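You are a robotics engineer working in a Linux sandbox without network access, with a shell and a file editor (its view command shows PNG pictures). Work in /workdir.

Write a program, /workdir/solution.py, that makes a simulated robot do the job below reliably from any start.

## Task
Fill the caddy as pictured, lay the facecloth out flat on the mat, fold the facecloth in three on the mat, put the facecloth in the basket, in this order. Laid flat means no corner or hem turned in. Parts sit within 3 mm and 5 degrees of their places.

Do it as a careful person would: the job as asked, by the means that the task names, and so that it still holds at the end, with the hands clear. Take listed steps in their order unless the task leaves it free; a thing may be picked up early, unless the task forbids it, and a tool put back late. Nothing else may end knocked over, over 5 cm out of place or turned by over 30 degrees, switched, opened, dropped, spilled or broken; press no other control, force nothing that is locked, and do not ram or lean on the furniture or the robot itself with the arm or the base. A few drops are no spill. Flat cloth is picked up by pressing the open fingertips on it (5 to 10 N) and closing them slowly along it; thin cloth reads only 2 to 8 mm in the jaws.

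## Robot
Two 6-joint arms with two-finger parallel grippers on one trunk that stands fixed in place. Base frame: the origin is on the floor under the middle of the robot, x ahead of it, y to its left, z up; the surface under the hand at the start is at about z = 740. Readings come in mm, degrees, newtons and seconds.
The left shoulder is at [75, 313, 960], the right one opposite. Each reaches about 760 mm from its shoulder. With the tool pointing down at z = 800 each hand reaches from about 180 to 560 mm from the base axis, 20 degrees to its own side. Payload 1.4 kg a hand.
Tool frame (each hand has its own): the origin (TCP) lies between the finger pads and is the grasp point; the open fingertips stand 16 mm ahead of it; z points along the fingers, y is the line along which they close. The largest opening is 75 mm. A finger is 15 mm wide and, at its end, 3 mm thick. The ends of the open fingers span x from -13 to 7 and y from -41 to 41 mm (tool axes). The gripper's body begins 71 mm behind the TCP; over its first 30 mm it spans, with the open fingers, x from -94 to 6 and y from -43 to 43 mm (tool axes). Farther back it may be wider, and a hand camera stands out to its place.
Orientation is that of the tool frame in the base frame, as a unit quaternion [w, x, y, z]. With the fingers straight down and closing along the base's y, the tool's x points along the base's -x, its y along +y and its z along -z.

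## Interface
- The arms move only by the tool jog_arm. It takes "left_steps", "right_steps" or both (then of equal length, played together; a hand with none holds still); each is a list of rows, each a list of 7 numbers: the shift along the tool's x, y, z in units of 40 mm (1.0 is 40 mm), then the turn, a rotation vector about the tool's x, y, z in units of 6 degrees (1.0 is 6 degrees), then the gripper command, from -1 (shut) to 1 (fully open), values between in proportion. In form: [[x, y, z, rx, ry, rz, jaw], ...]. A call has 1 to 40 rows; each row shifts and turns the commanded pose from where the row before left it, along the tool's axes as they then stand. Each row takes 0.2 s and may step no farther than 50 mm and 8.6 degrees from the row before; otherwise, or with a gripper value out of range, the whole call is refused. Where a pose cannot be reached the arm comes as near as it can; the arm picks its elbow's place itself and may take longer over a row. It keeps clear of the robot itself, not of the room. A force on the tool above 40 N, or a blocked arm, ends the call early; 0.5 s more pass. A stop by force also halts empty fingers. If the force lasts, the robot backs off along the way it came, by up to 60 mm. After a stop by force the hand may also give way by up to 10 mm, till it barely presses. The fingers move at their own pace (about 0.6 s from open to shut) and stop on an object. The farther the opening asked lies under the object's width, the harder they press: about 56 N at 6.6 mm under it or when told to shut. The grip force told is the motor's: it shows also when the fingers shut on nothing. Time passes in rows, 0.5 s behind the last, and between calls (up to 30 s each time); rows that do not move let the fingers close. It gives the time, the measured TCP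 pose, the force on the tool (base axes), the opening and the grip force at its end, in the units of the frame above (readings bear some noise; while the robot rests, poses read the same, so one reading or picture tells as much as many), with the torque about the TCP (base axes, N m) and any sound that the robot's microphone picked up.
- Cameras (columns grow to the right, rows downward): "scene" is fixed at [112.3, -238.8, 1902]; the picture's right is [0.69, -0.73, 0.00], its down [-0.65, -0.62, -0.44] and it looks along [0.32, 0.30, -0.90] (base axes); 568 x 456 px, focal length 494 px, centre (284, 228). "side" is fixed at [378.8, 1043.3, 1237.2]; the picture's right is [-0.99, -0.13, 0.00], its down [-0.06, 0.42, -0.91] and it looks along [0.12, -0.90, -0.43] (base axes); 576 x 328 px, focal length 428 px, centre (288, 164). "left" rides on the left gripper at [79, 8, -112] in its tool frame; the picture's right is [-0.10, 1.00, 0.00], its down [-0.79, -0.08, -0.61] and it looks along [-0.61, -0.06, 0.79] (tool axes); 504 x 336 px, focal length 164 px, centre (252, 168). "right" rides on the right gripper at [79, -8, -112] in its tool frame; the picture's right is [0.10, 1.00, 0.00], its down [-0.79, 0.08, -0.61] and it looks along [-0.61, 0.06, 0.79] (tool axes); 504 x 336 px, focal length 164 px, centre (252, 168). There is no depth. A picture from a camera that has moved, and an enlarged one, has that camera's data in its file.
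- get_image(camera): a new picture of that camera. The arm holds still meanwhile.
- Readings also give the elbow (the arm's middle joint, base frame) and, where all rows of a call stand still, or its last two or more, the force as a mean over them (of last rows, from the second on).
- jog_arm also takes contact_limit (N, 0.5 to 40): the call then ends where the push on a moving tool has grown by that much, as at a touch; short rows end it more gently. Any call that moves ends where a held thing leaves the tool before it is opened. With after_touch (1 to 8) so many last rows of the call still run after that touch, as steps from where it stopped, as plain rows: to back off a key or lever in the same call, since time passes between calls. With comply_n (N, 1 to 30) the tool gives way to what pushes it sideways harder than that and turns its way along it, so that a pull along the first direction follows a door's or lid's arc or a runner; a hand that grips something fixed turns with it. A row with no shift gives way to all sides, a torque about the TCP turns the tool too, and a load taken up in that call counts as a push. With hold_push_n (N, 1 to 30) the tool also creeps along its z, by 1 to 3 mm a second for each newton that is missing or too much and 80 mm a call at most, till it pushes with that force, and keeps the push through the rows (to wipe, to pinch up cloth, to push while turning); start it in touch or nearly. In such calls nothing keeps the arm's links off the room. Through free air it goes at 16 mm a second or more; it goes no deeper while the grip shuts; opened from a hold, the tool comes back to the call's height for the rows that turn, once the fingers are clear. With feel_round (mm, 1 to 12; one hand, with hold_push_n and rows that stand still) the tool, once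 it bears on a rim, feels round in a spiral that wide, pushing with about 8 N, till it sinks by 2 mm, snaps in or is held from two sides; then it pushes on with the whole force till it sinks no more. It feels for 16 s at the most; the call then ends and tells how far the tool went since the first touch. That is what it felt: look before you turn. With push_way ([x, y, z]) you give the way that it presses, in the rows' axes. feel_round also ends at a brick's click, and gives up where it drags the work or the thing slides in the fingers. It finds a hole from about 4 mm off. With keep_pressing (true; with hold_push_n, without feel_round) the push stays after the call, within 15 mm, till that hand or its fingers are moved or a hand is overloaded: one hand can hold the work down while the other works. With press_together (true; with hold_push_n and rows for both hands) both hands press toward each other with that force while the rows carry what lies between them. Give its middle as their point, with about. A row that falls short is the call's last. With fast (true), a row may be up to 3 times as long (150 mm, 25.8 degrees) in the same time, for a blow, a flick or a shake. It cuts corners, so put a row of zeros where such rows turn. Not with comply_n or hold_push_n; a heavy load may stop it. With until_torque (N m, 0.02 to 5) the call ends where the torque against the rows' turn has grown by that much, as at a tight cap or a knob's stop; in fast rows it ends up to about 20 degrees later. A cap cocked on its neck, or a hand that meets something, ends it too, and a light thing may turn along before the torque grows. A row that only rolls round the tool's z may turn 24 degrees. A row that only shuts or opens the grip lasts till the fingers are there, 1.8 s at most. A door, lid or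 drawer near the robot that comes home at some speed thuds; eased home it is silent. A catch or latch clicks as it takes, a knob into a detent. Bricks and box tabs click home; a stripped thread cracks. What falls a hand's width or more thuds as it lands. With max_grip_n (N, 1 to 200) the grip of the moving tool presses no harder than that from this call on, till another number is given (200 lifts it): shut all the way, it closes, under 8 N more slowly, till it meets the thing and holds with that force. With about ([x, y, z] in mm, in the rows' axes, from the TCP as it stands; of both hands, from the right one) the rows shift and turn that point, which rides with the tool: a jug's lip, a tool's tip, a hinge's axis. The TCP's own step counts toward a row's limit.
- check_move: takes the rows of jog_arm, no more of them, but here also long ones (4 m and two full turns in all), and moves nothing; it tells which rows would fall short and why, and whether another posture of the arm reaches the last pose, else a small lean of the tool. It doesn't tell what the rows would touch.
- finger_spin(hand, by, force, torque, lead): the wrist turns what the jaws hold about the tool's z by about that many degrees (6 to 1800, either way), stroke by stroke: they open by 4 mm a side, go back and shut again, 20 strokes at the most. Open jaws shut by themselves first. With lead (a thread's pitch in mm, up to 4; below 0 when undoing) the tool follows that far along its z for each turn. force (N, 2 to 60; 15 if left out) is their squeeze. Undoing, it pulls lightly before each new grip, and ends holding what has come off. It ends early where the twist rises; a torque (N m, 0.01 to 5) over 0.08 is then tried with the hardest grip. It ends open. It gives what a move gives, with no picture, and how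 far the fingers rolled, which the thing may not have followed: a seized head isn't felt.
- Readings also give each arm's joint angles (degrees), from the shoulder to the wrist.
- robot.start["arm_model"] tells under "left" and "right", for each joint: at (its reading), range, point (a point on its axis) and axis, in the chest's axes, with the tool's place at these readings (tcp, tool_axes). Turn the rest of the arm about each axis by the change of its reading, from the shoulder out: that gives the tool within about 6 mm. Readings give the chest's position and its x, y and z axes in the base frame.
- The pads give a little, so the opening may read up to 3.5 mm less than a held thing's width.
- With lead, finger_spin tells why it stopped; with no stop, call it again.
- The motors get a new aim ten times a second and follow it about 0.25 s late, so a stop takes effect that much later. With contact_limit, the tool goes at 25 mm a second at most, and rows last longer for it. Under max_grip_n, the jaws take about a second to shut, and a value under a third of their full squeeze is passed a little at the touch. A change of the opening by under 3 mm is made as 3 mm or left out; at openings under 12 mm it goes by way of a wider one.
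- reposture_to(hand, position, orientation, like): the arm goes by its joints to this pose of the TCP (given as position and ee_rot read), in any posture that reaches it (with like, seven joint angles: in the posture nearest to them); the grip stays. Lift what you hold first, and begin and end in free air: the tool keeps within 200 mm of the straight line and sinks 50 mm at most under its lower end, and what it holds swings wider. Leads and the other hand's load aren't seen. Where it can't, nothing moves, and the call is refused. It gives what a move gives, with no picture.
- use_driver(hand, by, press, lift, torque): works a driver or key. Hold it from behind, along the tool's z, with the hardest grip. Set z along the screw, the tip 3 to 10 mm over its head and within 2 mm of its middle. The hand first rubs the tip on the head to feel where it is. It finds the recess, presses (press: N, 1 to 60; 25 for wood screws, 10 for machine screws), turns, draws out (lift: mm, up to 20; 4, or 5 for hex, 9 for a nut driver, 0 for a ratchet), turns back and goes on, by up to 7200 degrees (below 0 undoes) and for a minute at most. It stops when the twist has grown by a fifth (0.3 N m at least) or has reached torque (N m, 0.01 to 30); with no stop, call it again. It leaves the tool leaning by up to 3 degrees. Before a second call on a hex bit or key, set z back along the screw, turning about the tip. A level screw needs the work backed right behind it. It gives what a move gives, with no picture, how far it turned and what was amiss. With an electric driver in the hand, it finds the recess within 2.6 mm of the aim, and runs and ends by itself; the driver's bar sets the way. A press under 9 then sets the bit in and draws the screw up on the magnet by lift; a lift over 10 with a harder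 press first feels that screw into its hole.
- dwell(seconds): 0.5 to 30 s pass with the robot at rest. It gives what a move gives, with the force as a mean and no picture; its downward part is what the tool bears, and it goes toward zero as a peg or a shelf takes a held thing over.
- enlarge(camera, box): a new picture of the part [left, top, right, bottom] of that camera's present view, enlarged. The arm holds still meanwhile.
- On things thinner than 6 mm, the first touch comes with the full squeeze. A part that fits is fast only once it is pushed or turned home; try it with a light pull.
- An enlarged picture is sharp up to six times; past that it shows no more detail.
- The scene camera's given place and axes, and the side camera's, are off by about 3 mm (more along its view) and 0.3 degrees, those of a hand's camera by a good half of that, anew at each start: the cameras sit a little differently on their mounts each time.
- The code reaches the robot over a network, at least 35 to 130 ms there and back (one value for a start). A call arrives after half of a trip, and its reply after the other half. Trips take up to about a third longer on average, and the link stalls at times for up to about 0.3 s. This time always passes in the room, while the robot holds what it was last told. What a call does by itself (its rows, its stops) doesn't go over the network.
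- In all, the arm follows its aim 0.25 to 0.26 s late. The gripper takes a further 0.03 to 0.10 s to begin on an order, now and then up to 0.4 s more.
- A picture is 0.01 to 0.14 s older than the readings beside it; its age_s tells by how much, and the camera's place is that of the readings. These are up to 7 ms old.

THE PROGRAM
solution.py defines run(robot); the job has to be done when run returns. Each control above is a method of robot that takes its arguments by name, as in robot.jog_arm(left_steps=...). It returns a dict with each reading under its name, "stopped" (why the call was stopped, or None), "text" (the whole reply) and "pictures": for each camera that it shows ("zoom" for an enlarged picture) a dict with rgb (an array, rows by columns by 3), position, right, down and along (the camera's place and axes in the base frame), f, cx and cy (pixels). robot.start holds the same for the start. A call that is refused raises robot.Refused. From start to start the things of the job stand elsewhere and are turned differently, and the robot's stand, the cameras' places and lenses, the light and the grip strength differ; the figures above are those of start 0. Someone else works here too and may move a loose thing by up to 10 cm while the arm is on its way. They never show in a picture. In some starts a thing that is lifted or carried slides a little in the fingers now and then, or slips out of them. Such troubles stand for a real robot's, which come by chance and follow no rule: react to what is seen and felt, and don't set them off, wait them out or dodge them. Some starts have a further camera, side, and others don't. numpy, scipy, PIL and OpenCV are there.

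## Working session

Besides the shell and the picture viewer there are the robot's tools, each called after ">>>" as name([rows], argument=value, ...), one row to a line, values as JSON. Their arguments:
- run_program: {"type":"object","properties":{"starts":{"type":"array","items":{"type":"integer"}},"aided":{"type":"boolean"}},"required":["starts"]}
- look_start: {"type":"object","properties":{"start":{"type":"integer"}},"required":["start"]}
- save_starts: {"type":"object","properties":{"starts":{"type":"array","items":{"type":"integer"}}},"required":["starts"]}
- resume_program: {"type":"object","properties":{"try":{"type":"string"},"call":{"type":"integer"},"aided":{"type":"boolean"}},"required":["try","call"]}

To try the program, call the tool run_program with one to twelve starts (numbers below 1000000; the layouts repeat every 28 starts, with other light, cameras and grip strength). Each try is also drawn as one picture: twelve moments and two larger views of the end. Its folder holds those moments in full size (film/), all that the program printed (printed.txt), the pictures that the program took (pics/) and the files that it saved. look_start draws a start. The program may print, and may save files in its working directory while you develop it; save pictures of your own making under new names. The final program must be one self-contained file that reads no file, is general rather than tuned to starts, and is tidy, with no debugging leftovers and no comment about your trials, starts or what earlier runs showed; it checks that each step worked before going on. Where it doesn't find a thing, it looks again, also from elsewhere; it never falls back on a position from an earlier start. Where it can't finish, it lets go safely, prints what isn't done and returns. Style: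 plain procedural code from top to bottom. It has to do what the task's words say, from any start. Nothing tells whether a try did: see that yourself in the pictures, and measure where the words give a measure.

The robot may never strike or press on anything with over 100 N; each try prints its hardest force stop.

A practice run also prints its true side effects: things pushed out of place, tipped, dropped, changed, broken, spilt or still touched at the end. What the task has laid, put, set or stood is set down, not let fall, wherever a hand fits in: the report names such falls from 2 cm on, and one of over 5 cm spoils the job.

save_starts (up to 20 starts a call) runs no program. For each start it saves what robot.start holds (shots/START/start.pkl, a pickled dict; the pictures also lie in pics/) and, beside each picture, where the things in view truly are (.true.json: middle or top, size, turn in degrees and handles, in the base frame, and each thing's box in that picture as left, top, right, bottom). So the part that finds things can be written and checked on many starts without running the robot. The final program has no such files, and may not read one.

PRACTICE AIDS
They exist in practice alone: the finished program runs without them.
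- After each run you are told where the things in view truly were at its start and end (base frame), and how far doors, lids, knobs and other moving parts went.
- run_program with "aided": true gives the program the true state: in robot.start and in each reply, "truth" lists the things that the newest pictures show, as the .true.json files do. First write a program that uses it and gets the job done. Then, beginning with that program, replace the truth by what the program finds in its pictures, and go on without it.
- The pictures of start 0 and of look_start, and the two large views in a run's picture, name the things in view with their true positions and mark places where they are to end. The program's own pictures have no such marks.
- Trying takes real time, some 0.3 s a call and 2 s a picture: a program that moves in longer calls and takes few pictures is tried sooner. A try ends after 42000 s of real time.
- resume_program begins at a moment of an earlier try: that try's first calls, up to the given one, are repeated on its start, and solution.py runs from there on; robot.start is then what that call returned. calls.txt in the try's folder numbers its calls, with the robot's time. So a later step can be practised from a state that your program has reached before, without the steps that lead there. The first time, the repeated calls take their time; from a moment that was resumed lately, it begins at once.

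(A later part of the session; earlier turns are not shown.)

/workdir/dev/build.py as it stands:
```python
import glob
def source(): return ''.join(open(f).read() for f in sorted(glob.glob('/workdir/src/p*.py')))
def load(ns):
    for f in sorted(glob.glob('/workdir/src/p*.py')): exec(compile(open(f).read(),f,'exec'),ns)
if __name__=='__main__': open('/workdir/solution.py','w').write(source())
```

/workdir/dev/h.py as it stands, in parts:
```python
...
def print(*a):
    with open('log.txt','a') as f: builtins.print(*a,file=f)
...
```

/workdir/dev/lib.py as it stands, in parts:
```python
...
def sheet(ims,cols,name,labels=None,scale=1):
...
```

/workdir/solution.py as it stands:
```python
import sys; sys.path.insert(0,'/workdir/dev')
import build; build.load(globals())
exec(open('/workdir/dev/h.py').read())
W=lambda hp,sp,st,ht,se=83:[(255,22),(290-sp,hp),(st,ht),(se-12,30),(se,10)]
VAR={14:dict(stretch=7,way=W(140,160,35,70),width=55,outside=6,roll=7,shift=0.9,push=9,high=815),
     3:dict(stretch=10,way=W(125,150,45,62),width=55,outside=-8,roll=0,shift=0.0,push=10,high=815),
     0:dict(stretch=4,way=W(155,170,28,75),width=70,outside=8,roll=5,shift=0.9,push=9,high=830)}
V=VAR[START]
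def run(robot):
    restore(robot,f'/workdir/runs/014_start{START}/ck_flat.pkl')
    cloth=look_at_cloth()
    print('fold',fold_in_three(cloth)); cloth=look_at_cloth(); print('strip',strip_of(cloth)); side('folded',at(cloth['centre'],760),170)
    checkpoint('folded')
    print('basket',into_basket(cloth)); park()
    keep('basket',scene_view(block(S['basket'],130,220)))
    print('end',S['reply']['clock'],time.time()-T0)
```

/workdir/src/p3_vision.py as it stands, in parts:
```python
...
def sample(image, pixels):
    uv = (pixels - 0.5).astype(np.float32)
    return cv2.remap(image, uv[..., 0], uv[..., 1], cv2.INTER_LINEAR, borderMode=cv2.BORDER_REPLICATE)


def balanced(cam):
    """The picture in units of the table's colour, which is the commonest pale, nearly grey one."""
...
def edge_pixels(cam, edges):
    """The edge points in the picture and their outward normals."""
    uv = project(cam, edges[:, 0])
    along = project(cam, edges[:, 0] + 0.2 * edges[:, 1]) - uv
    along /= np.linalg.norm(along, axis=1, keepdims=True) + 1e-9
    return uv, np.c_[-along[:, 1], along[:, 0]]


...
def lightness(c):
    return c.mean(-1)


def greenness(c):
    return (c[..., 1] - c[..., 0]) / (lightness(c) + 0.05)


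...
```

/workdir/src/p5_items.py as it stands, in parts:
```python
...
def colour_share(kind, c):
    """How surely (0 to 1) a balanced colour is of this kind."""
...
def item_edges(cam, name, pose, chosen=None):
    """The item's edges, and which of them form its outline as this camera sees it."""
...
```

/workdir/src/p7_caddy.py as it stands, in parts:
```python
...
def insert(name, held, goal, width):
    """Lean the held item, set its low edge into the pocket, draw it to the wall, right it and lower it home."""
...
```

```bash
cd /workdir; cat dev/top.py; ls -d runs/014*; python3 dev/top.py 014 's*cloth' 7 2.6; for s in 4 5 19; do echo == $s; grep -E "ACTION|pinched|STOP|FELL|UNREACH|LOOK" runs/014_start$s/log.txt | cut -c1-150; done
```

```text
# top-down sheet of kept scene pictures: top.py run pattern cols [res] [half] [dx dy]
import sys,os; sys.path.insert(0,'/workdir/dev')
from lib import *
run,pat,cols=sys.argv[1],sys.argv[2],int(sys.argv[3]); res=float(sys.argv[4]) if len(sys.argv)>4 else 1.0
half=float(sys.argv[5]) if len(sys.argv)>5 else 200; dx,dy=(float(sys.argv[6]),float(sys.argv[7])) if len(sys.argv)>7 else (0,0)
ims=[];lab=[]
for d in sorted(glob.glob(f'/workdir/runs/{run}*'),key=lambda d:(d.split('_')[0],int(d.split('start')[1].split('_')[0]))):
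    s=int(d.split('start')[1].split('_')[0]); m=truth(s%28)['mat_top']['top']
    for f in sorted(sum((glob.glob(f'{d}/s*{p}*.pkl') for p in pat.split(',')),[])):
        c=pickle.load(open(f,'rb')); c=c.get('cam',c)
        ims.append(ortho(c,m[0]+dx-half,m[0]+dx+half,m[1]+dy-half,m[1]+dy+half,746,res)); lab.append(f"{s} {os.path.basename(f)[1:-4]}")
sheet(ims,cols,'/workdir/v/a.png',lab)
runs/014_start0
runs/014_start14
runs/014_start19
runs/014_start3
runs/014_start4
runs/014_start5
== 4
LOOK 1 38 0.22 ([[361, -352, 742], [385, -454, 747], [410, -402, 797], [290, -248, 743]], 0.23, 806.0)
ACTION drag 38.1
pinched [3.8]
LOOK 2 67 0.399 ([[350, -93, 747], [370, -160, 747], [265, -65, 748], [423, 166, 747]], 0.41, 792.0)
ACTION spread 67.2
pinched [4.6, 3.8]
LOOK 3 100 0.834 ([[511, 129, 747], [560, -91, 750], [278, -128, 748], [275, 155, 747]], 0.85, 772.0)
ACTION spread 100.3
pinched [4.6, 3.8]
LOOK 4 133 0.845 ([[544, 113, 747], [562, -94, 750], [279, -128, 748], [284, 153, 747]], 0.85, 766.0)
ACTION spread 132.9
pinched [4.6, 3.8]
LOOK 5 165 0.854 ([[543, 103, 747], [558, -106, 747], [275, -128, 748], [283, 154, 747]], 0.87, 765.0)
LOOK 6 165 0.854 ([[543, 103, 747], [558, -106, 747], [275, -128, 748], [283, 154, 747]], 0.87, 765.0)
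pinched [4.6, 3.8]
LOOK 8 195 0.491 ([[540, 102, 747], [555, -106, 747], [410, -115, 760], [403, 138, 769]], 0.49, 788.0)
pinched [4.2, 3.8]
LOOK 10 225 0.276 ([[511, 100, 747], [442, -100, 778], [397, -120, 759], [357, 123, 755]], 0.29, 792.0)
pinched [5.3]
== 5
LOOK 1 36 0.247 ([[464, -417, 743], [445, -509, 751], [392, -446, 788], [420, -292, 743]], 0.25, 800.0)
ACTION drag 36.4
pinched [7.0]
LOOK 2 66 0.43 ([[486, -154, 747], [509, -223, 747], [392, -42, 748], [573, 111, 747]], 0.43, 791.0)
ACTION drag 66.4
pinched [6.7]
LOOK 3 95 0.428 ([[487, -154, 747], [510, -222, 747], [392, -42, 748], [561, 115, 748]], 0.43, 791.0)
ACTION drag 95.2
pinched [6.7]
LOOK 4 129 0.42 ([[489, -141, 747], [512, -210, 747], [398, -21, 748], [557, 126, 748]], 0.43, 791.0)
ACTION spread 129.0
pinched [3.6, 5.5]
LOOK 5 164 0.712 ([[552, -135, 747], [417, -178, 747], [420, 100, 748], [685, 45, 747]], 0.72, 780.0)
LOOK 6 164 0.712 ([[552, -135, 747], [417, -178, 747], [420, 100, 748], [685, 45, 747]], 0.72, 780.0)
pinched [3.8, 4.0]
LOOK 8 196 0.442 ([[511, -149, 747], [415, -162, 758], [499, 83, 764], [636, 38, 747]], 0.46, 784.0)
== 19
LOOK 1 38 0.337 ([[511, -372, 743], [512, -472, 753], [380, -478, 744], [485, -248, 743]], 0.34, 801.0)
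ACTION drag 37.7
pinched [6.8]
STOPPED stopped in row 16 (right hand): the arm was blocked; the commanded pose is now the measured one
LOOK 2 68 0.451 ([[500, -129, 747], [522, -192, 743], [384, -32, 748], [587, 134, 747]], 0.46, 793.0)
ACTION drag 68.0
pinched [5.3]
LOOK 3 102 0.452 ([[500, -129, 747], [522, -191, 743], [384, -32, 749], [561, 141, 749]], 0.46, 794.0)
ACTION drag 102.3
pinched [6.5]
LOOK 4 131 0.443 ([[501, -127, 747], [523, -188, 743], [384, -32, 749], [554, 139, 747]], 0.45, 794.0)
ACTION drag 131.1
pinched [5.7]
LOOK 5 166 0.444 ([[503, -117, 747], [524, -179, 743], [390, -9, 749], [541, 149, 747]], 0.45, 794.0)
LOOK 6 166 0.444 ([[503, -117, 747], [524, -179, 743], [390, -9, 749], [541, 149, 747]], 0.45, 794.0)
pinched [4.2, 6.1]
LOOK 8 200 0.323 ([[490, -107, 747], [500, -173, 747], [497, 41, 761], [541, 150, 747]], 0.33, 786.0)
LOOK 9 200 0.323 ([[490, -107, 747], [500, -173, 747], [497, 41, 761], [541, 150, 747]], 0.33, 786.0)
pinched [11.0]
STOPPED stopped in row 6 (right hand): the arm was blocked; the commanded pose is now the measured oneTraceback (most recent call last):
  File "/workdir/dev/top.py", line 12, in <module>
    sheet(ims,cols,'/workdir/v/a.png',lab)
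    ~~~~~^^^^^^^^^^^^^^^^^^^^^^^^^^^^^^^^^
  File "/workdir/dev/lib.py", line 13, in sheet
    h=max(i.shape[0] for i in ims); w=max(i.shape[1] for i in ims)
ValueError: max() iterable argument is empty
```

View /workdir/v/a.png

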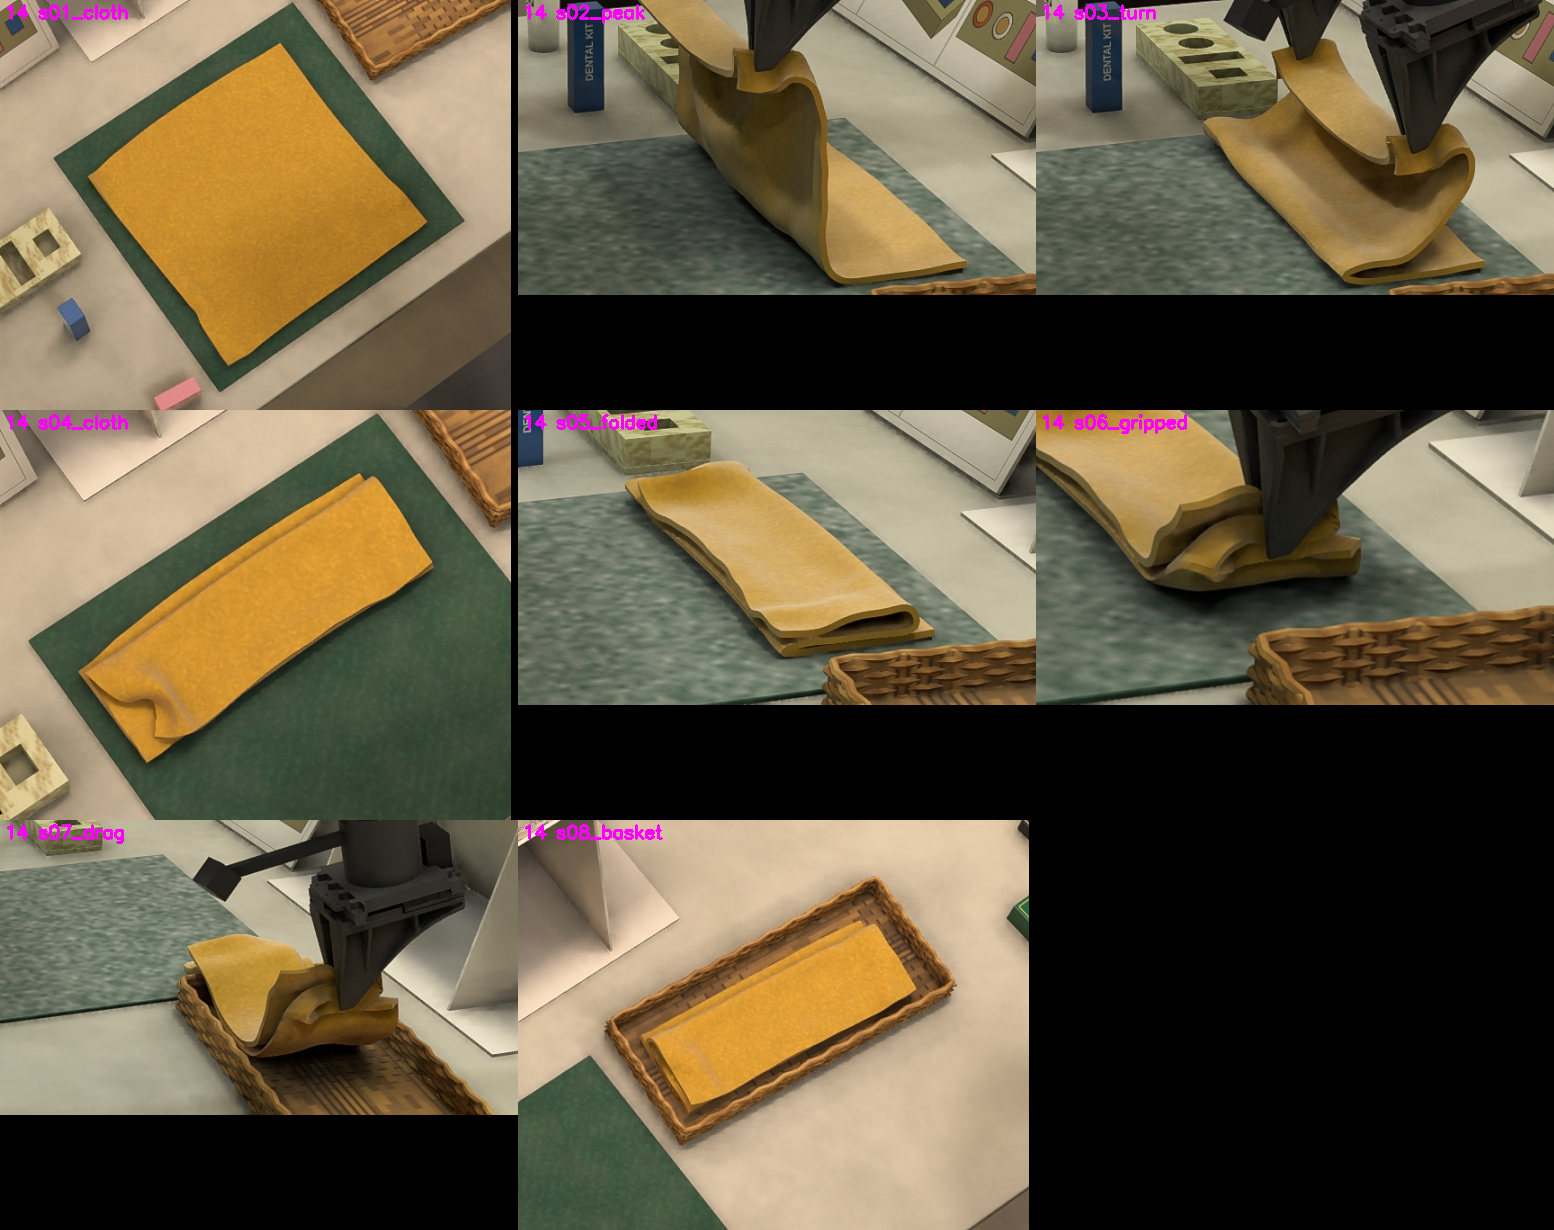

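```bash
cd /workdir; python3 dev/top.py 014 '0[1-5]_cloth' 5 1 330 0 -120 && python3 -c "
from PIL import Image
im=Image.open('v/a.png'); print(im.size); im.resize((1300,int(im.size[1]*1300/im.size[0])),Image.LANCZOS).save('v/a.png')"
```

```text
(3300, 3960)
```

View /workdir/v/a.png

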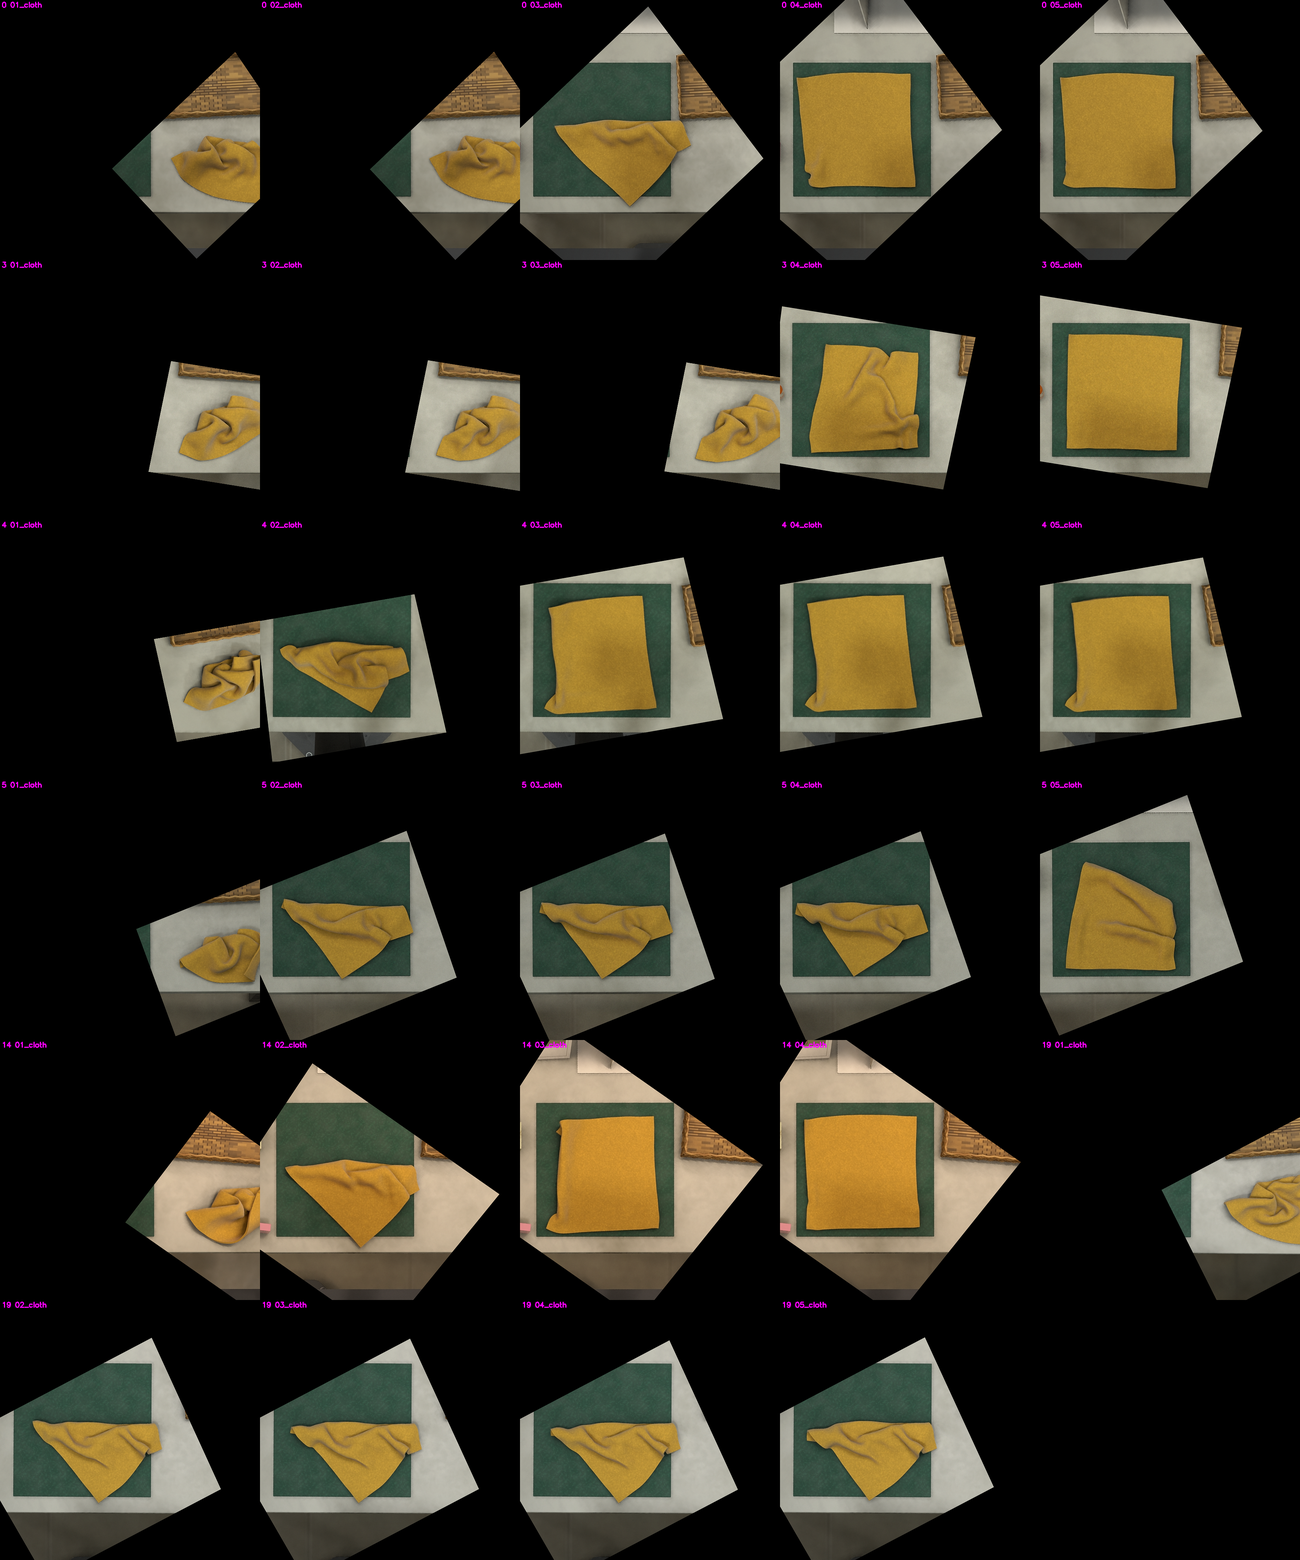

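```bash
cd /workdir; cat dev/t_plan_cloth.py; cat dev/t_cloth.py; for s in 5 19; do grep -E "^hem|ACTION" runs/014_start$s/log.txt | head -20 | cut -c1-100; done; grep -n "STOPPED" -B3 runs/014_start19/log.txt | cut -c1-200; cat runs/014_start19/calls.txt | sed -n 28,42p | cut -c1-200
```

```text
import sys,os; sys.path.insert(0,'/workdir/dev')
from t_cloth import *
import t_cloth, time
class R: pass
for f in sorted(sum((glob.glob(p) for p in sys.argv[1:]),[])):
    s=int(f.split('start')[1].split('/')[0].split('_')[0]); r=R(); r.start=load(s%28); begin(r); world(s); S['items']={}; c=pickle.load(open(f,'rb')); c=c.get('z_cloth',c.get('cam',c))
    cl=describe_cloth(c,S['mat'][:2]-[280,750],S['mat'][:2]+[225,400]); t=time.time()
    print(s,os.path.basename(f)); lies_flat(cl); h=best_hem(cl)
    print('  ->',h and ({k:(v[0],round(v[1]),round(yaw_of(h[1][k])),round(np.degrees(np.arccos(min(1,-h[1][k][1][2,2]))))) for k,v in h[0].items()},round(hands_apart(h[1]))),round(time.time()-t,1))
import sys,os; sys.path.insert(0,'/workdir/dev')
from lib import *
import build; build.load(globals())
np.set_printoptions(precision=1,suppress=True,linewidth=200)
def draw(cam,cloth,half=210,res=1.2):
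    x,y=cloth['centre']; o=ortho(cam,x-half,x+half,y-half,y+half,747,res).copy()
    P=lambda p:(int((y+half-p[1])/res),int((x+half-p[0])/res))
    for p in cloth['outline'][::4]: cv2.circle(o,P(p),0,(0,0,255),-1)
    for c in cloth['corners']:
        cv2.circle(o,P(c['point']),4,(255,0,255),1); cv2.putText(o,str(int(c['angle'])),P(c['point']-(c['after']+c['before'])*14),0,0.45,(255,255,255),1)
    return o
def world(s):
    t=truth(s%28); S['mat']=np.r_[t['mat_top']['top'][:2],0]; S['basket']=np.r_[t['basket_top']['top'][:2],t['basket_top']['yaw']+90]; S['caddy']=S['mat']+[80,300,0]
if __name__=='__main__':
    ims=[];lab=[]
    for f in sorted(sum((glob.glob(p) for p in sys.argv[2:]),[])):
        s=int(f.split('start')[1].split('/')[0].split('_')[0]); world(s); c=pickle.load(open(f,'rb')); c=c.get('z_cloth',c.get('cam',c))
        cl=describe_cloth(c,S['mat'][:2]-[280,750],S['mat'][:2]+[225,400])
        if cl is None: continue
        k=cl['corners']; print(s,os.path.basename(f),int(cl['area']),round(cl['area']/CLOTH**2,2),[len(edge_between(cl,a,b)) for a,b in zip(k,k[1:]+k[:1])])
        ims.append(draw(c,cl)); lab.append(f'{s} '+os.path.basename(f)[1:-4])
    sheet(ims,int(sys.argv[1]),'/workdir/v/a.png',lab)
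hem [ 390.4 -473.4] 75 62 11.41
hem [ 451.6 -505.6] 63 105 12.13
hem [ 509.5 -490.5] 149 -176 8.7
hem [ 501.1 -355.2] 99 -139 11.4
hem [ 440.9 -285.1] 214 -15 5.74
ACTION drag 36.4
hem [ 513.9 -217.6] 71 109 10.05
hem [ 579.4 -195.1] 312 177 5.6
hem [593.7 110.2] 258 -53 4.57
hem [396.1 -37.6] 221 33 3.25
ACTION drag 66.4
hem [ 514.  -216.7] 72 109 10.01
hem [ 580.2 -193.6] 323 -179 7.44
hem [576.9 118.3] 253 -49 6.08
hem [396.4 -37.8] 220 33 3.26
ACTION drag 95.2
hem [ 515.9 -204.7] 72 109 10.04
hem [ 582.  -181.4] 329 -178 6.97
hem [569.1 130.3] 242 -49 5.73
hem [402.4 -16.9] 225 31 3.01
hem [ 379.5 -474.5] 182 97 5.47
hem [ 554.2 -452.2] 127 -172 9.07
hem [ 536.1 -330.1] 107 -149 10.17
hem [ 486.3 -248.5] 266 -25 2.14
ACTION drag 37.7
hem [ 522.2 -188.9] 66 104 10.14
hem [ 584.2 -173.4] 316 179 4.9
hem [590.2 136.8] 268 -51 3.25
hem [386.6 -30.3] 221 41 3.48
ACTION drag 68.0
hem [ 522.  -188.3] 66 104 10.15
hem [ 584.1 -173.1] 323 -178 5.39
hem [571.5 141.5] 262 -47 3.75
hem [386.7 -30.2] 221 41 3.52
ACTION drag 102.3
hem [ 522.8 -185.5] 67 105 10.1
hem [ 585.4 -169.3] 318 -177 6.82
hem [569.6 141.5] 259 -47 5.49
hem [386.5 -30. ] 220 41 3.53
ACTION drag 131.1
10-ACTION drag 37.7
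11-shut right 51.5 P [ 476.7 -277.   761.9] lag [0.02, 1.05, 0.2, -0.25, -0.6, -0.13] F [-3.3, -0.17, 5.73] w 6.8 41.8 
12-pinched [6.8]
13:STOPPED stopped in row 16 (right hand): the arm was blocked; the commanded pose is now the measured one
--
63-shut right 218.0 P [ 534.1 -117.4  774.9] lag [-0.3, 0.36, 1.37, -0.27, 1.89, -0.14] F [-7.13, -1.26, 5.99] w 11.4 31.8 
64-pinched [11.0]
65-carry [[542, -62, 1024], [540, -58, 1036], [507, 37, 851], [621, 35, 806]] 0.14 1099.0
66:STOPPED stopped in row 6 (right hand): the arm was blocked; the commanded pose is now the measured one
28 44.6 s jog_arm
29 45.6 s jog_arm
30 46.4 s jog_arm
31 48.2 s jog_arm
32 50.8 s jog_arm
33 51.5 s jog_arm
34 52.8 s jog_arm
35 53.5 s reposture_to
36 58.1 s jog_arm
37 59.1 s jog_arm
38 60.9 s jog_arm
39 62.2 s jog_arm
40 63.0 s jog_arm
41 68.0 s jog_arm
42 68.1 s get_image
```

```bash
cd /workdir; cat dev/lib.py; cat dev/t_items.py; ls runs | tr '\n' ' '; for s in 7 21; do echo; echo == $s; grep -vE "^step|caddy fit|held change" runs/012_start$s/log.txt | cut -c1-150 | head -50; done
```

```text
import pickle, json, numpy as np, cv2, glob
from PIL import Image
def load(s): return pickle.load(open(f'/workdir/shots/{s}/start.pkl','rb'))
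def truth(s):
    out={}
    for f in sorted(glob.glob(f'/workdir/shots/{s}/pics/*.true.json')):
        for t in json.load(open(f))['things']:
            k=t['name']+('_top' if 'top' in t else '')
            out.setdefault(k,t)
    return out
def sheet(ims,cols,name,labels=None,scale=1):
    ims=[cv2.resize(np.ascontiguousarray(i),None,fx=scale,fy=scale,interpolation=cv2.INTER_CUBIC if scale>1 else cv2.INTER_AREA) for i in ims]
    h=max(i.shape[0] for i in ims); w=max(i.shape[1] for i in ims)
    rows=(len(ims)+cols-1)//cols
    S=np.zeros((rows*h,cols*w,3),np.uint8)
    for k,i in enumerate(ims):
        if i.ndim==2: i=np.dstack([i]*3)
        y,x=(k//cols)*h,(k%cols)*w
        S[y:y+i.shape[0],x:x+i.shape[1]]=i
        if labels: cv2.putText(S,str(labels[k]),(x+4,y+18),0,0.6,(255,0,255),2)
    Image.fromarray(S).save(name)
def proj(c,p):
    d=np.asarray(p,float)-c['position']; z=d@c['along']
    return np.stack([c['cx']+c['f']*(d@c['right'])/z, c['cy']+c['f']*(d@c['down'])/z],-1)
def ortho(c,x0,x1,y0,y1,z,res=1.0):
    xs=np.arange(x1,x0,-res); ys=np.arange(y1,y0,-res)
    X,Y=np.meshgrid(xs,ys,indexing='ij')
    uv=proj(c,np.stack([X,Y,np.full_like(X,z)],-1)).astype(np.float32)-0.5
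    return cv2.remap(np.ascontiguousarray(c['rgb']),uv[...,0],uv[...,1],cv2.INTER_CUBIC)
def loadpic(f):
    c={k:(np.array(v) if isinstance(v,list) else v) for k,v in json.load(open(f[:-4]+'.json')).items()}
    c['rgb']=np.array(Image.open(f).convert('RGB')); return c
import sys; sys.path.insert(0,'/workdir/dev')
from t_cal import *
import time
TN={'shampoo':'orange shampoo bottle','lotion':'white lotion bottle','soap':'pink soap pack','dental kit':'blue dental kit'}
def debug_fit(tag,cam,name,pose,share): S['sh']=share
import t_cal; t_cal.debug_fit=debug_fit
if __name__=='__main__':
  ims=[]
  for s in (1,2,4,6,8,9,11,14,26,27):
    D=pickle.load(open(f'runs/007_start{s}/cal.pkl','rb')); T=truth(s)
    g=guess_mat(D['scene']); x,cam=fit_mat(D['z_mat'],g); S['mat']=x; S['caddy']=x+[80,300,0]
    off=x[:2]-T['mat_top']['top'][:2]
    c=placed(D['z_items'],cam['position'],camera_axes(cam)); im=cv2.resize(c['rgb'],None,fx=1,fy=1)
    out=[];t=time.time()
    for n in ITEMS:
        p=search_item(c,n); sh=S['sh']; tt=T[TN[n]]
        if p is None: out.append('NONE'); continue
        out.append(f"{middle(n,p)[:2]-tt['centre'][:2]-off} {'' if n in BOTTLES else round(wrap(heading(p[1][:,0])-tt['yaw']-90,180),1)} {'' if upright(p) else 'LYING'} {sh:.2f}")
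        _,e,_,v=item_edges(c,n,p); draw(c,e,v,im=im)
    print(s,' | '.join(out),round(time.time()-t,1)); ims.append(im)
  sheet(ims[:6],3,'v/a.png',None,1)
003_start0 004_start0 005_start0 006_start0 006_start11 006_start14 006_start3 006_start4 006_start5 007_start1 007_start11 007_start14 007_start18 007_start2 007_start21 007_start26 007_start27 007_start4 007_start6 007_start8 007_start9 008_start0 008_start3 009_start0 009_start1 009_start4 009_start7 010_start1 010_start4 011_start1 011_start4 012_start0 012_start1 012_start19 012_start21 012_start4 012_start7 013_start0 013_start11 013_start14 013_start3 013_start4 013_start5 014_start0 014_start14 014_start19 014_start3 014_start4 014_start5 015_start14 
== 7
search shampoo ([460.93, 443.19, 740.0], array([ 0. ,  0. , -0.1])) 0.78 
search lotion ([529.69, 373.0, 740.0], array([0. , 0. , 0.4])) 0.83 
search soap ([465.5, 342.62, 740.0], array([  0. ,   0. , 102.9])) 0.94 
search dental kit ([401.33, 299.49, 740.0], array([ 0. ,  0. , 27.3])) 0.91 
[516.1  56.5   0. ] [596.3 357.3   0.1] {'shampoo': array([460.9, 443.2, 740. ]), 'lotion': array([529.7, 373. , 740. ]), 'soap': array([465.5, 342.6,
cal True
plan shampoo True 14.999999999999998 25.999999999999996 10.09148296256805
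sight shampoo ([461.85, 443.37, 740.0], array([ 0. ,  0. , -1.1])) 0.63 
at grasp left 29.3 P [454.7 441.5 787.6] lag [-0.2, 0.75, -0.48, -0.74, 0.32, 0.26] F [-3.1, -1.2, 0.4] w 43.9 0.1 
gripped left 31.0 P [457.4 443.  788.8] lag [-0.18, 0.7, -0.21, -0.41, 0.21, 0.27] F [-0.8, -0.83, 0.79] w 27.2 19.4 
carry 45 None
held shampoo ([591.94, 419.01, 778.37], array([ 1.8, -6.3, -5. ])) 0.59 [0.33, 0.18, 0.42, 0.44, 1.82, 2.81]
held shampoo ([596.66, 420.96, 746.2], array([0.3, 0.9, 0.1])) 0.73 [1.5, 0.31, 0.47, 0.32, 1.59, 2.94]
seated (array([ 0.2,  0.7, -0.6]), array([ 0.3,  0.9, -0.2]))
RESULT shampoo True
plan lotion True 14.999999999999998 18.999999999999996 0.09148296256805044
sight lotion ([531.48, 372.38, 740.0], array([ 0. ,  0. , 17.9])) 0.76 
at grasp left 57.6 P [526.5 371.  788.6] lag [0.21, -0.71, 0.68, -0.45, 0.38, 0.29] F [0.0, 0.1, 0.2] w 44.1 0.0 
gripped left 59.4 P [526.4 370.9 788.9] lag [0.11, -0.64, 0.59, -0.42, 0.08, 0.09] F [1.86, 0.43, 0.17] w 27.2 20.6 
carry 45 None
held lotion ([594.0, 375.56, 781.04], array([  0.6,  -7.5, -14.9])) 0.49 [0.41, 0.19, 0.57, 0.39, 1.33, 2.8]
held lotion ([597.07, 378.38, 745.73], array([-0.7,  0.4,  0.1])) 0.5 [1.53, 0.42, 0.66, 0.34, 1.53, 2.9]
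seated (array([ 0.5,  0.2, -1.2]), array([-0.8,  0.5,  0. ]))
RESULT lotion True
plan soap True -77.11570405440534 19.000000000000032 0.09148296256803799
sight soap ([466.38, 342.65, 740.0], array([  0. ,   0. , 102.8])) 0.92 
at grasp left 83.5 P [465.4 349.1 785.3] lag [-0.26, 0.63, 0.63, -0.69, -0.8, -0.66] F [0.7, 0.4, 2.1] w 33.1 0.0 
gripped left 85.1 P [464.3 349.  782.9] lag [-0.25, 0.65, -0.02, -0.0, -0.8, -0.46] F [0.54, -0.01, 1.38] w 17.6 18.5 
carry 45 None
held soap ([596.86, 342.1, 783.18], array([   8.3,    7.5, -178.9])) 0.67 [0.79, 0.1, 0.37, 0.2, 1.18, 0.19]
held soap ([596.39, 338.26, 745.15], array([ 0.1,  1.8, -1.1])) 0.97 [0.72, 0.38, 0.43, 0.47, 1.33, 0.17]
seated (array([-0. , -0.4, -1.1]), array([ 0.1,  2. , -1.3]))
RESULT soap True
plan dental kit True 27.278014129603843 18.999999999999996 0.09148296256804428
sight dental kit ([401.56, 299.69, 740.0], array([ 0. ,  0. , 27.3])) 0.49 
search dental kit ([396.19, 296.04, 752.5], array([-21.4,  88.1,  21.4])) 0.57 
not taken
LOST dental kit (array([396.2, 296. , 752.5]), array([[ 0. , -0.5,  0.9],
       [ 0. ,  0.9,  0.5],
       [-1. ,  0. ,  0. ]]))
RESULT dental kit False
end 107.6 420.849933385849

== 21
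search shampoo ([562.56, 306.82, 740.0], array([0. , 0. , 0.8])) 0.71 
search lotion ([471.87, 341.49, 740.0], array([ 0. ,  0. , -0.5])) 0.74 
search soap ([558.39, 199.79, 740.0], array([0. , 0. , 0.5])) 0.71 
search dental kit ([505.7, 268.62, 740.0], array([  0. ,   0. , 163.9])) 0.99 
[571.1 -37.3   0.3] [650.2 263.9   0.3] {'shampoo': array([562.6, 306.8, 740. ]), 'lotion': array([471.9, 341.5, 740. ]), 'soap': array([558.4, 199.8,
cal True
plan shampoo True 29.999999999999996 31.99999999999999 0.3357290326350612
sight shampoo ([562.57, 306.92, 740.0], array([0. , 0. , 2.7])) 0.58 
at grasp left 28.6 P [556.9 303.8 788. ] lag [-0.1, 0.61, 0.38, -0.28, 0.3, 0.2] F [1.3, 0.2, 1.1] w 43.9 0.1 
gripped left 30.3 P [556.6 303.9 787. ] lag [-0.09, 0.5, 0.38, -0.28, 0.3, 0.2] F [-0.62, -0.2, 1.08] w 27.2 20.0 
carry 45 None
held shampoo ([648.5, 326.24, 776.78], array([  1.8,  -8.6, -28.9])) 0.6 [0.59, 0.17, 0.42, 0.5, 2.16, 2.88]
held shampoo ([650.15, 325.68, 746.32], array([ 0.9, -0.2,  0.3])) 0.54 [1.4, 0.38, 0.48, 0.37, 1.67, 2.96]
seated (array([ 1. ,  1.9, -0.2]), array([ 0.8, -0.1,  0.2]))
RESULT shampoo True
plan lotion True -0.0 25.999999999999996 0.3357290326350612
sight lotion ([470.72, 340.99, 740.0], array([0. , 0. , 0.7])) 0.71 
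at grasp left 55.3 P [465.8 339.3 788.5] lag [-0.03, -0.77, -0.53, -0.26, -0.35, -0.2] F [-1.5, -1.1, -1.5] w 44.2 0.1 
gripped left 57.0 P [466.1 340.1 788.5] lag [0.14, -0.79, -0.53, -0.15, -0.14, -0.0] F [-0.33, -0.15, -0.53] w 27.2 20.0 
carry 45 None
held lotion ([646.78, 285.21, 775.35], array([ 0.2, -5.5,  0.1])) 0.08 [3.07, 0.35, 0.53, 0.55, 2.36, 2.97]
SET DOWN
carry 60 None
search lotion ([443.81, 53.45, 744.0], array([ 0. ,  0. , -0.8])) 0.59 
plan lotion True -29.999999999999996 25.999999999999996 0.3357290326350669
sight lotion ([443.45, 55.42, 744.0], array([0. , 0. , 4.9])) 0.78 
at grasp left 88.3 P [437.2  57.4 791.6] lag [-0.03, 0.36, 0.59, -0.47, 0.41, -0.08] F [-1.8, 1.6, 1.7] w 44.2 0.0 
gripped left 90.1 P [437.2  57.4 790.3] lag [-0.02, 0.28, 0.35, -0.04, 0.41, -0.18] F [-0.6, 0.79, 1.8] w 27.2 19.5 
carry 60 None
held lotion ([654.31, 284.14, 784.12], array([-1.6, -6.5, 29.4])) 0.26 [0.62, 0.24, 0.51, 0.56, 2.67, 2.91]
SET DOWN
carry 60 None
search lotion ([447.22, 51.56, 744.0], array([ 0. ,  0. , -0.2])) 0.61 
plan lotion True -29.999999999999996 31.99999999999999 0.33572903263506326
sight lotion ([445.89, 52.0, 744.0], array([ 0. ,  0. , -1.2])) 0.77 
at grasp left 124.5 P [440.4  55.7 791. ] lag [0.21, 0.44, 0.39, -0.42, 0.4, -0.17] F [2.0, -0.9, 0.3] w 44.2 0.0 
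gripped left 126.0 P [440.1  55.9 790.2] lag [0.21, 0.34, 0.42, -0.49, 0.4, -0.07] F [-0.52, 0.52, 1.18] w 27.2 19.6 
carry 60 None
held lotion ([643.86, 284.85, 770.67], array([-2.1, -5.8, 30.1])) 0.09 [4.1, 0.75, 0.42, 1.84, 4.73, 2.99]
SET DOWN
carry 60 None
search lotion ([443.99, 53.74, 744.0], array([ 0. ,  0. , -0.7])) 0.58 
plan lotion True -29.999999999999996 31.99999999999999 0.33572903263506665
sight lotion ([442.28, 53.78, 744.0], array([ 0. ,  0. , -0.8])) 0.76 
at grasp left 156.7 P [435.2  57.7 791.7] lag [0.08, 0.64, 0.43, -0.75, 0.4, 0.01] F [-0.9, 0.0, 2.0] w 44.2 0.1 
gripped left 158.4 P [435.2  57.7 790.4] lag [0.08, 0.49, 0.25, -0.33, 0.4, 0.01] F [-0.44, 0.36, 1.47] w 27.2 20.0 
carry 60 None
held lotion ([649.49, 284.62, 779.7], array([-1.7, -8.3, 29.2])) 0.33 [0.57, 0.25, 0.43, 0.72, 3.02, 2.91]
held lotion ([650.18, 283.35, 746.67], array([ 0.2, -0.1,  0.3])) 0.46 [1.46, 0.51, 0.52, 0.44, 1.66, 2.92]
seated (array([ 0.7,  1.1, -0.2]), array([ 0.1, -0. ,  0.3]))
```

```bash
cd /workdir; python3 - <<'E'
import sys; sys.path.insert(0,'dev')
from lib import *
fs=sorted(glob.glob('runs/012_start21/s*_held.png'))[:10]+sorted(glob.glob('runs/012_start7/s*_sight.png'))+sorted(glob.glob('runs/012_start7/s*_held.png'))[:6]
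ims=[np.array(Image.open(f).convert('RGB')) for f in fs]
sheet(ims,5,'v/a.png',[f.split('start')[1][:-4] for f in fs],0.62)
E
grep -vE "^step|caddy fit|held change" runs/012_start21/log.txt | cut -c1-150 | sed -n 51,80p
```

```text
RESULT lotion True
plan soap False 0.4512800962939269 12.000000000000018 0.33572903263506115
sight soap ([558.39, 199.79, 740.0], array([0. , 0. , 0.5])) 0.0 
search soap ([558.26, 188.03, 749.0], array([90., -2., -2.])) 0.65 
not taken
LOST soap (array([558.3, 188. , 749. ]), array([[ 1.,  0., -0.],
       [-0.,  0., -1.],
       [ 0.,  1.,  0.]]))
RESULT soap False
plan dental kit True -16.137570218453202 31.99999999999999 0.335729032635073
sight dental kit ([506.29, 269.4, 740.0], array([  0. ,   0. , 162.7])) 0.84 
at grasp left 189.3 P [498.9 271.  800.7] lag [-0.23, -0.68, 0.3, -0.32, -0.36, -0.13] F [1.8, -0.1, -1.7] w 36.0 0.1 
gripped left 191.0 P [499.4 271.  800.5] lag [-0.25, -0.66, 0.12, 0.09, -0.45, -0.13] F [1.62, -0.1, -0.16] w 19.0 19.4 
carry 45 None
held dental kit ([648.99, 205.6, 778.75], array([ -8.5,  -6.9, 179.5])) 0.64 [0.77, 0.49, 0.21, 0.35, 2.31, 2.05]
held dental kit ([652.04, 203.73, 745.21], array([0.2, 1.1, 1.2])) 0.98 [1.37, 0.32, 0.27, 0.2, 1.33, 0.79]
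seated (array([ 1.3, -0.7, -1.2]), array([0.3, 1.1, 0.9]))
RESULT dental kit True
end 209.0 880.1217472553253
```

View /workdir/v/a.png

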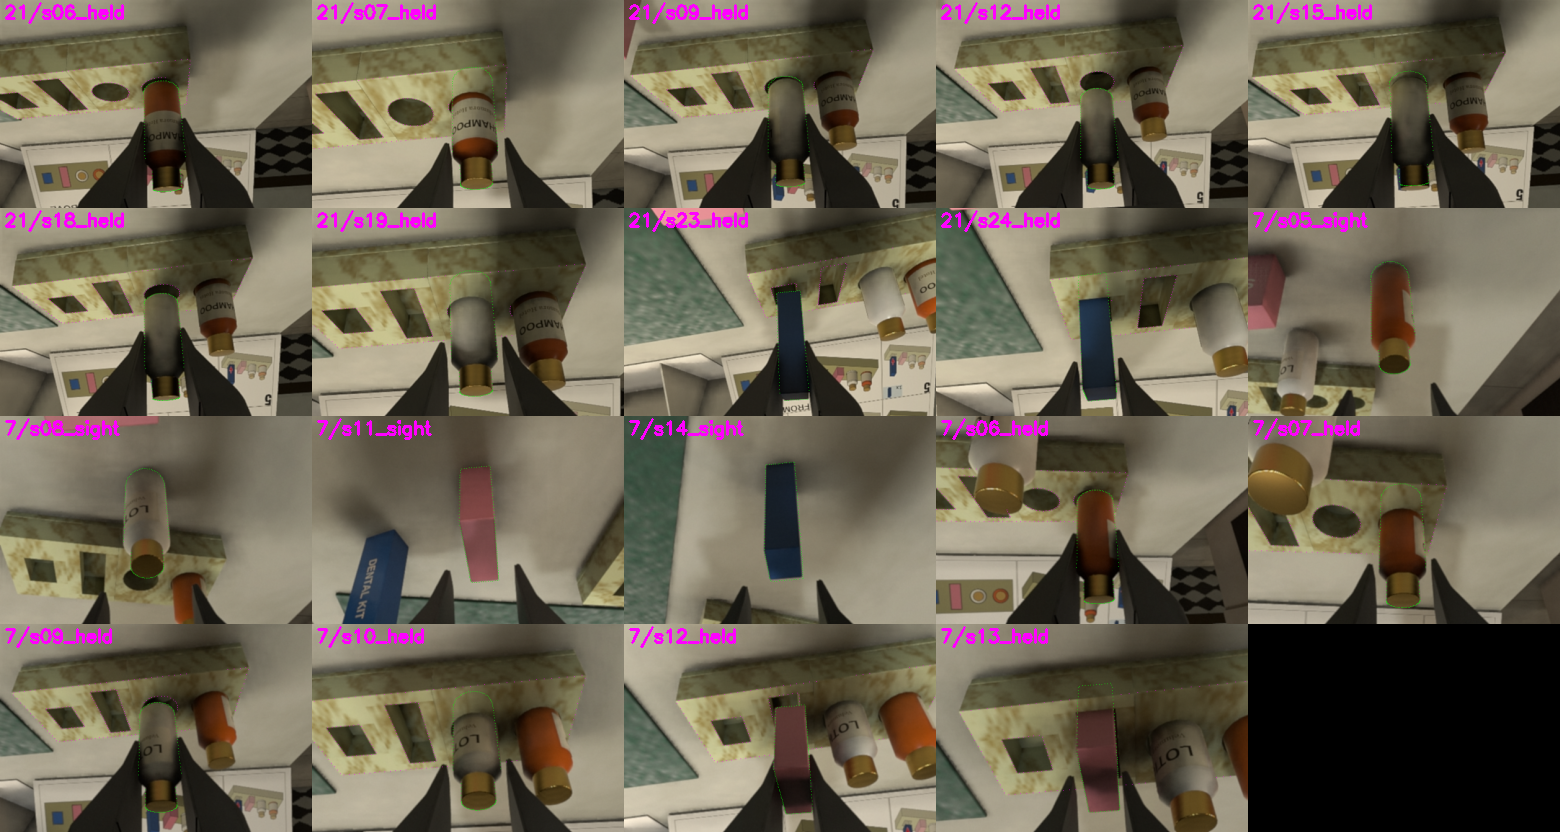

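```bash
cd /workdir; cat > dev/t_col.py <<'E'
import sys,os; sys.path.insert(0,'/workdir/dev')
from lib import *
import build; build.load(globals())
np.set_printoptions(precision=2,suppress=True,linewidth=200)
for f in sorted(glob.glob('/workdir/runs/01[12]*/s*_held.pkl')+glob.glob('/workdir/runs/01[12]*/s*_sight.pkl')):
    D=pickle.load(open(f,'rb')); n=D['name']
    if n not in sys.argv[1:] or D['pose'] is None: continue
    cam=D['cam']; im=balanced(cam); _,e,k,v=item_edges(cam,n,D['pose']); v&=(k!=GOLD)&(e[:,0,2]>D['pose'][0][2]-1)
    uv,nr=edge_pixels(cam,e[v]); c=sample(im,(uv-3*nr)[None])[0]
    L=lightness(c); red=-greenness(c); y=(c[:,1]-c[:,2])/(L+.05)
    p=lambda a:np.percentile(a,[15,50,85])
    print(f.split('start')[1][:-4].ljust(14),n[:4],'L',p(L),'red',p(red),'yel',p(y),round(colour_share(ITEMS[n][0],c).mean(),2))
E
python3 dev/t_col.py lotion "dental kit" | awk '$NF<0.7'
```

```text
0/s09_held     loti L [0.14 0.49 0.76] red [0.   0.03 0.05] yel [0.04 0.08 0.12] 0.44
0/s10_held     loti L [0.39 0.65 0.82] red [-0.02 -0.    0.05] yel [0.   0.1  0.16] 0.63
1/s10_held     loti L [0.09 0.4  0.78] red [0.02 0.05 0.07] yel [0.09 0.13 0.18] 0.3
1/s11_held     loti L [0.46 0.86 0.97] red [-0.02 -0.    0.06] yel [0.03 0.14 0.17] 0.41
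1/s17_held     dent L [0.18 0.28 0.7 ] red [-0.29 -0.12  0.01] yel [-0.51 -0.31  0.19] 0.6
19/s08_sight   loti L [0.3  0.41 0.5 ] red [-0.34 -0.19 -0.03] yel [-0.61 -0.37 -0.1 ] 0.17
19/s09_held    loti L [0.08 0.39 0.55] red [-0.01  0.03  0.06] yel [0.04 0.11 0.18] 0.27
19/s10_held    loti L [0.29 0.48 0.85] red [-0.03  0.01  0.06] yel [0.06 0.14 0.2 ] 0.27
19/s36_held    dent L [0.18 0.26 0.59] red [-0.26 -0.12 -0.01] yel [-0.41 -0.28  0.17] 0.67
21/s09_held    loti L [0.06 0.29 0.64] red [0.02 0.04 0.06] yel [0.1  0.16 0.22] 0.09
21/s11_sight   loti L [0.28 0.56 0.9 ] red [-0.23 -0.11 -0.01] yel [0.02 0.05 0.08] 0.51
21/s12_held    loti L [0.06 0.4  0.67] red [0.02 0.03 0.05] yel [0.09 0.14 0.17] 0.15
21/s14_sight   loti L [0.28 0.54 0.95] red [-0.2  -0.11  0.  ] yel [0.   0.05 0.07] 0.54
21/s15_held    loti L [0.05 0.34 0.58] red [0.01 0.03 0.05] yel [0.11 0.16 0.22] 0.08
21/s17_sight   loti L [0.26 0.55 0.89] red [-0.2  -0.1   0.03] yel [0.01 0.07 0.09] 0.54
21/s18_held    loti L [0.05 0.39 0.59] red [0.03 0.04 0.06] yel [0.11 0.14 0.18] 0.16
21/s19_held    loti L [0.28 0.62 0.85] red [-0.02  0.01  0.03] yel [0.07 0.15 0.19] 0.23
4/s09_held     loti L [0.17 0.54 0.82] red [-0.02  0.02  0.06] yel [-0.01  0.07  0.1 ] 0.49
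4/s10_held     loti L [0.14 0.49 0.61] red [-0.03 -0.    0.03] yel [0.   0.09 0.16] 0.41
4/s11_held     loti L [0.21 0.4  0.58] red [-0.03  0.    0.03] yel [-0.01  0.09  0.16] 0.4
4/s14_held     loti L [0.13 0.4  0.79] red [-0.03  0.03  0.07] yel [0.01 0.06 0.11] 0.42
4/s15_held     loti L [0.33 0.49 0.63] red [-0.02  0.    0.04] yel [-0.    0.12  0.17] 0.5
7/s09_held     loti L [0.08 0.47 0.64] red [0.01 0.05 0.1 ] yel [0.08 0.12 0.17] 0.32
7/s10_held     loti L [0.35 0.47 0.67] red [0.01 0.04 0.1 ] yel [0.06 0.14 0.19] 0.29
```

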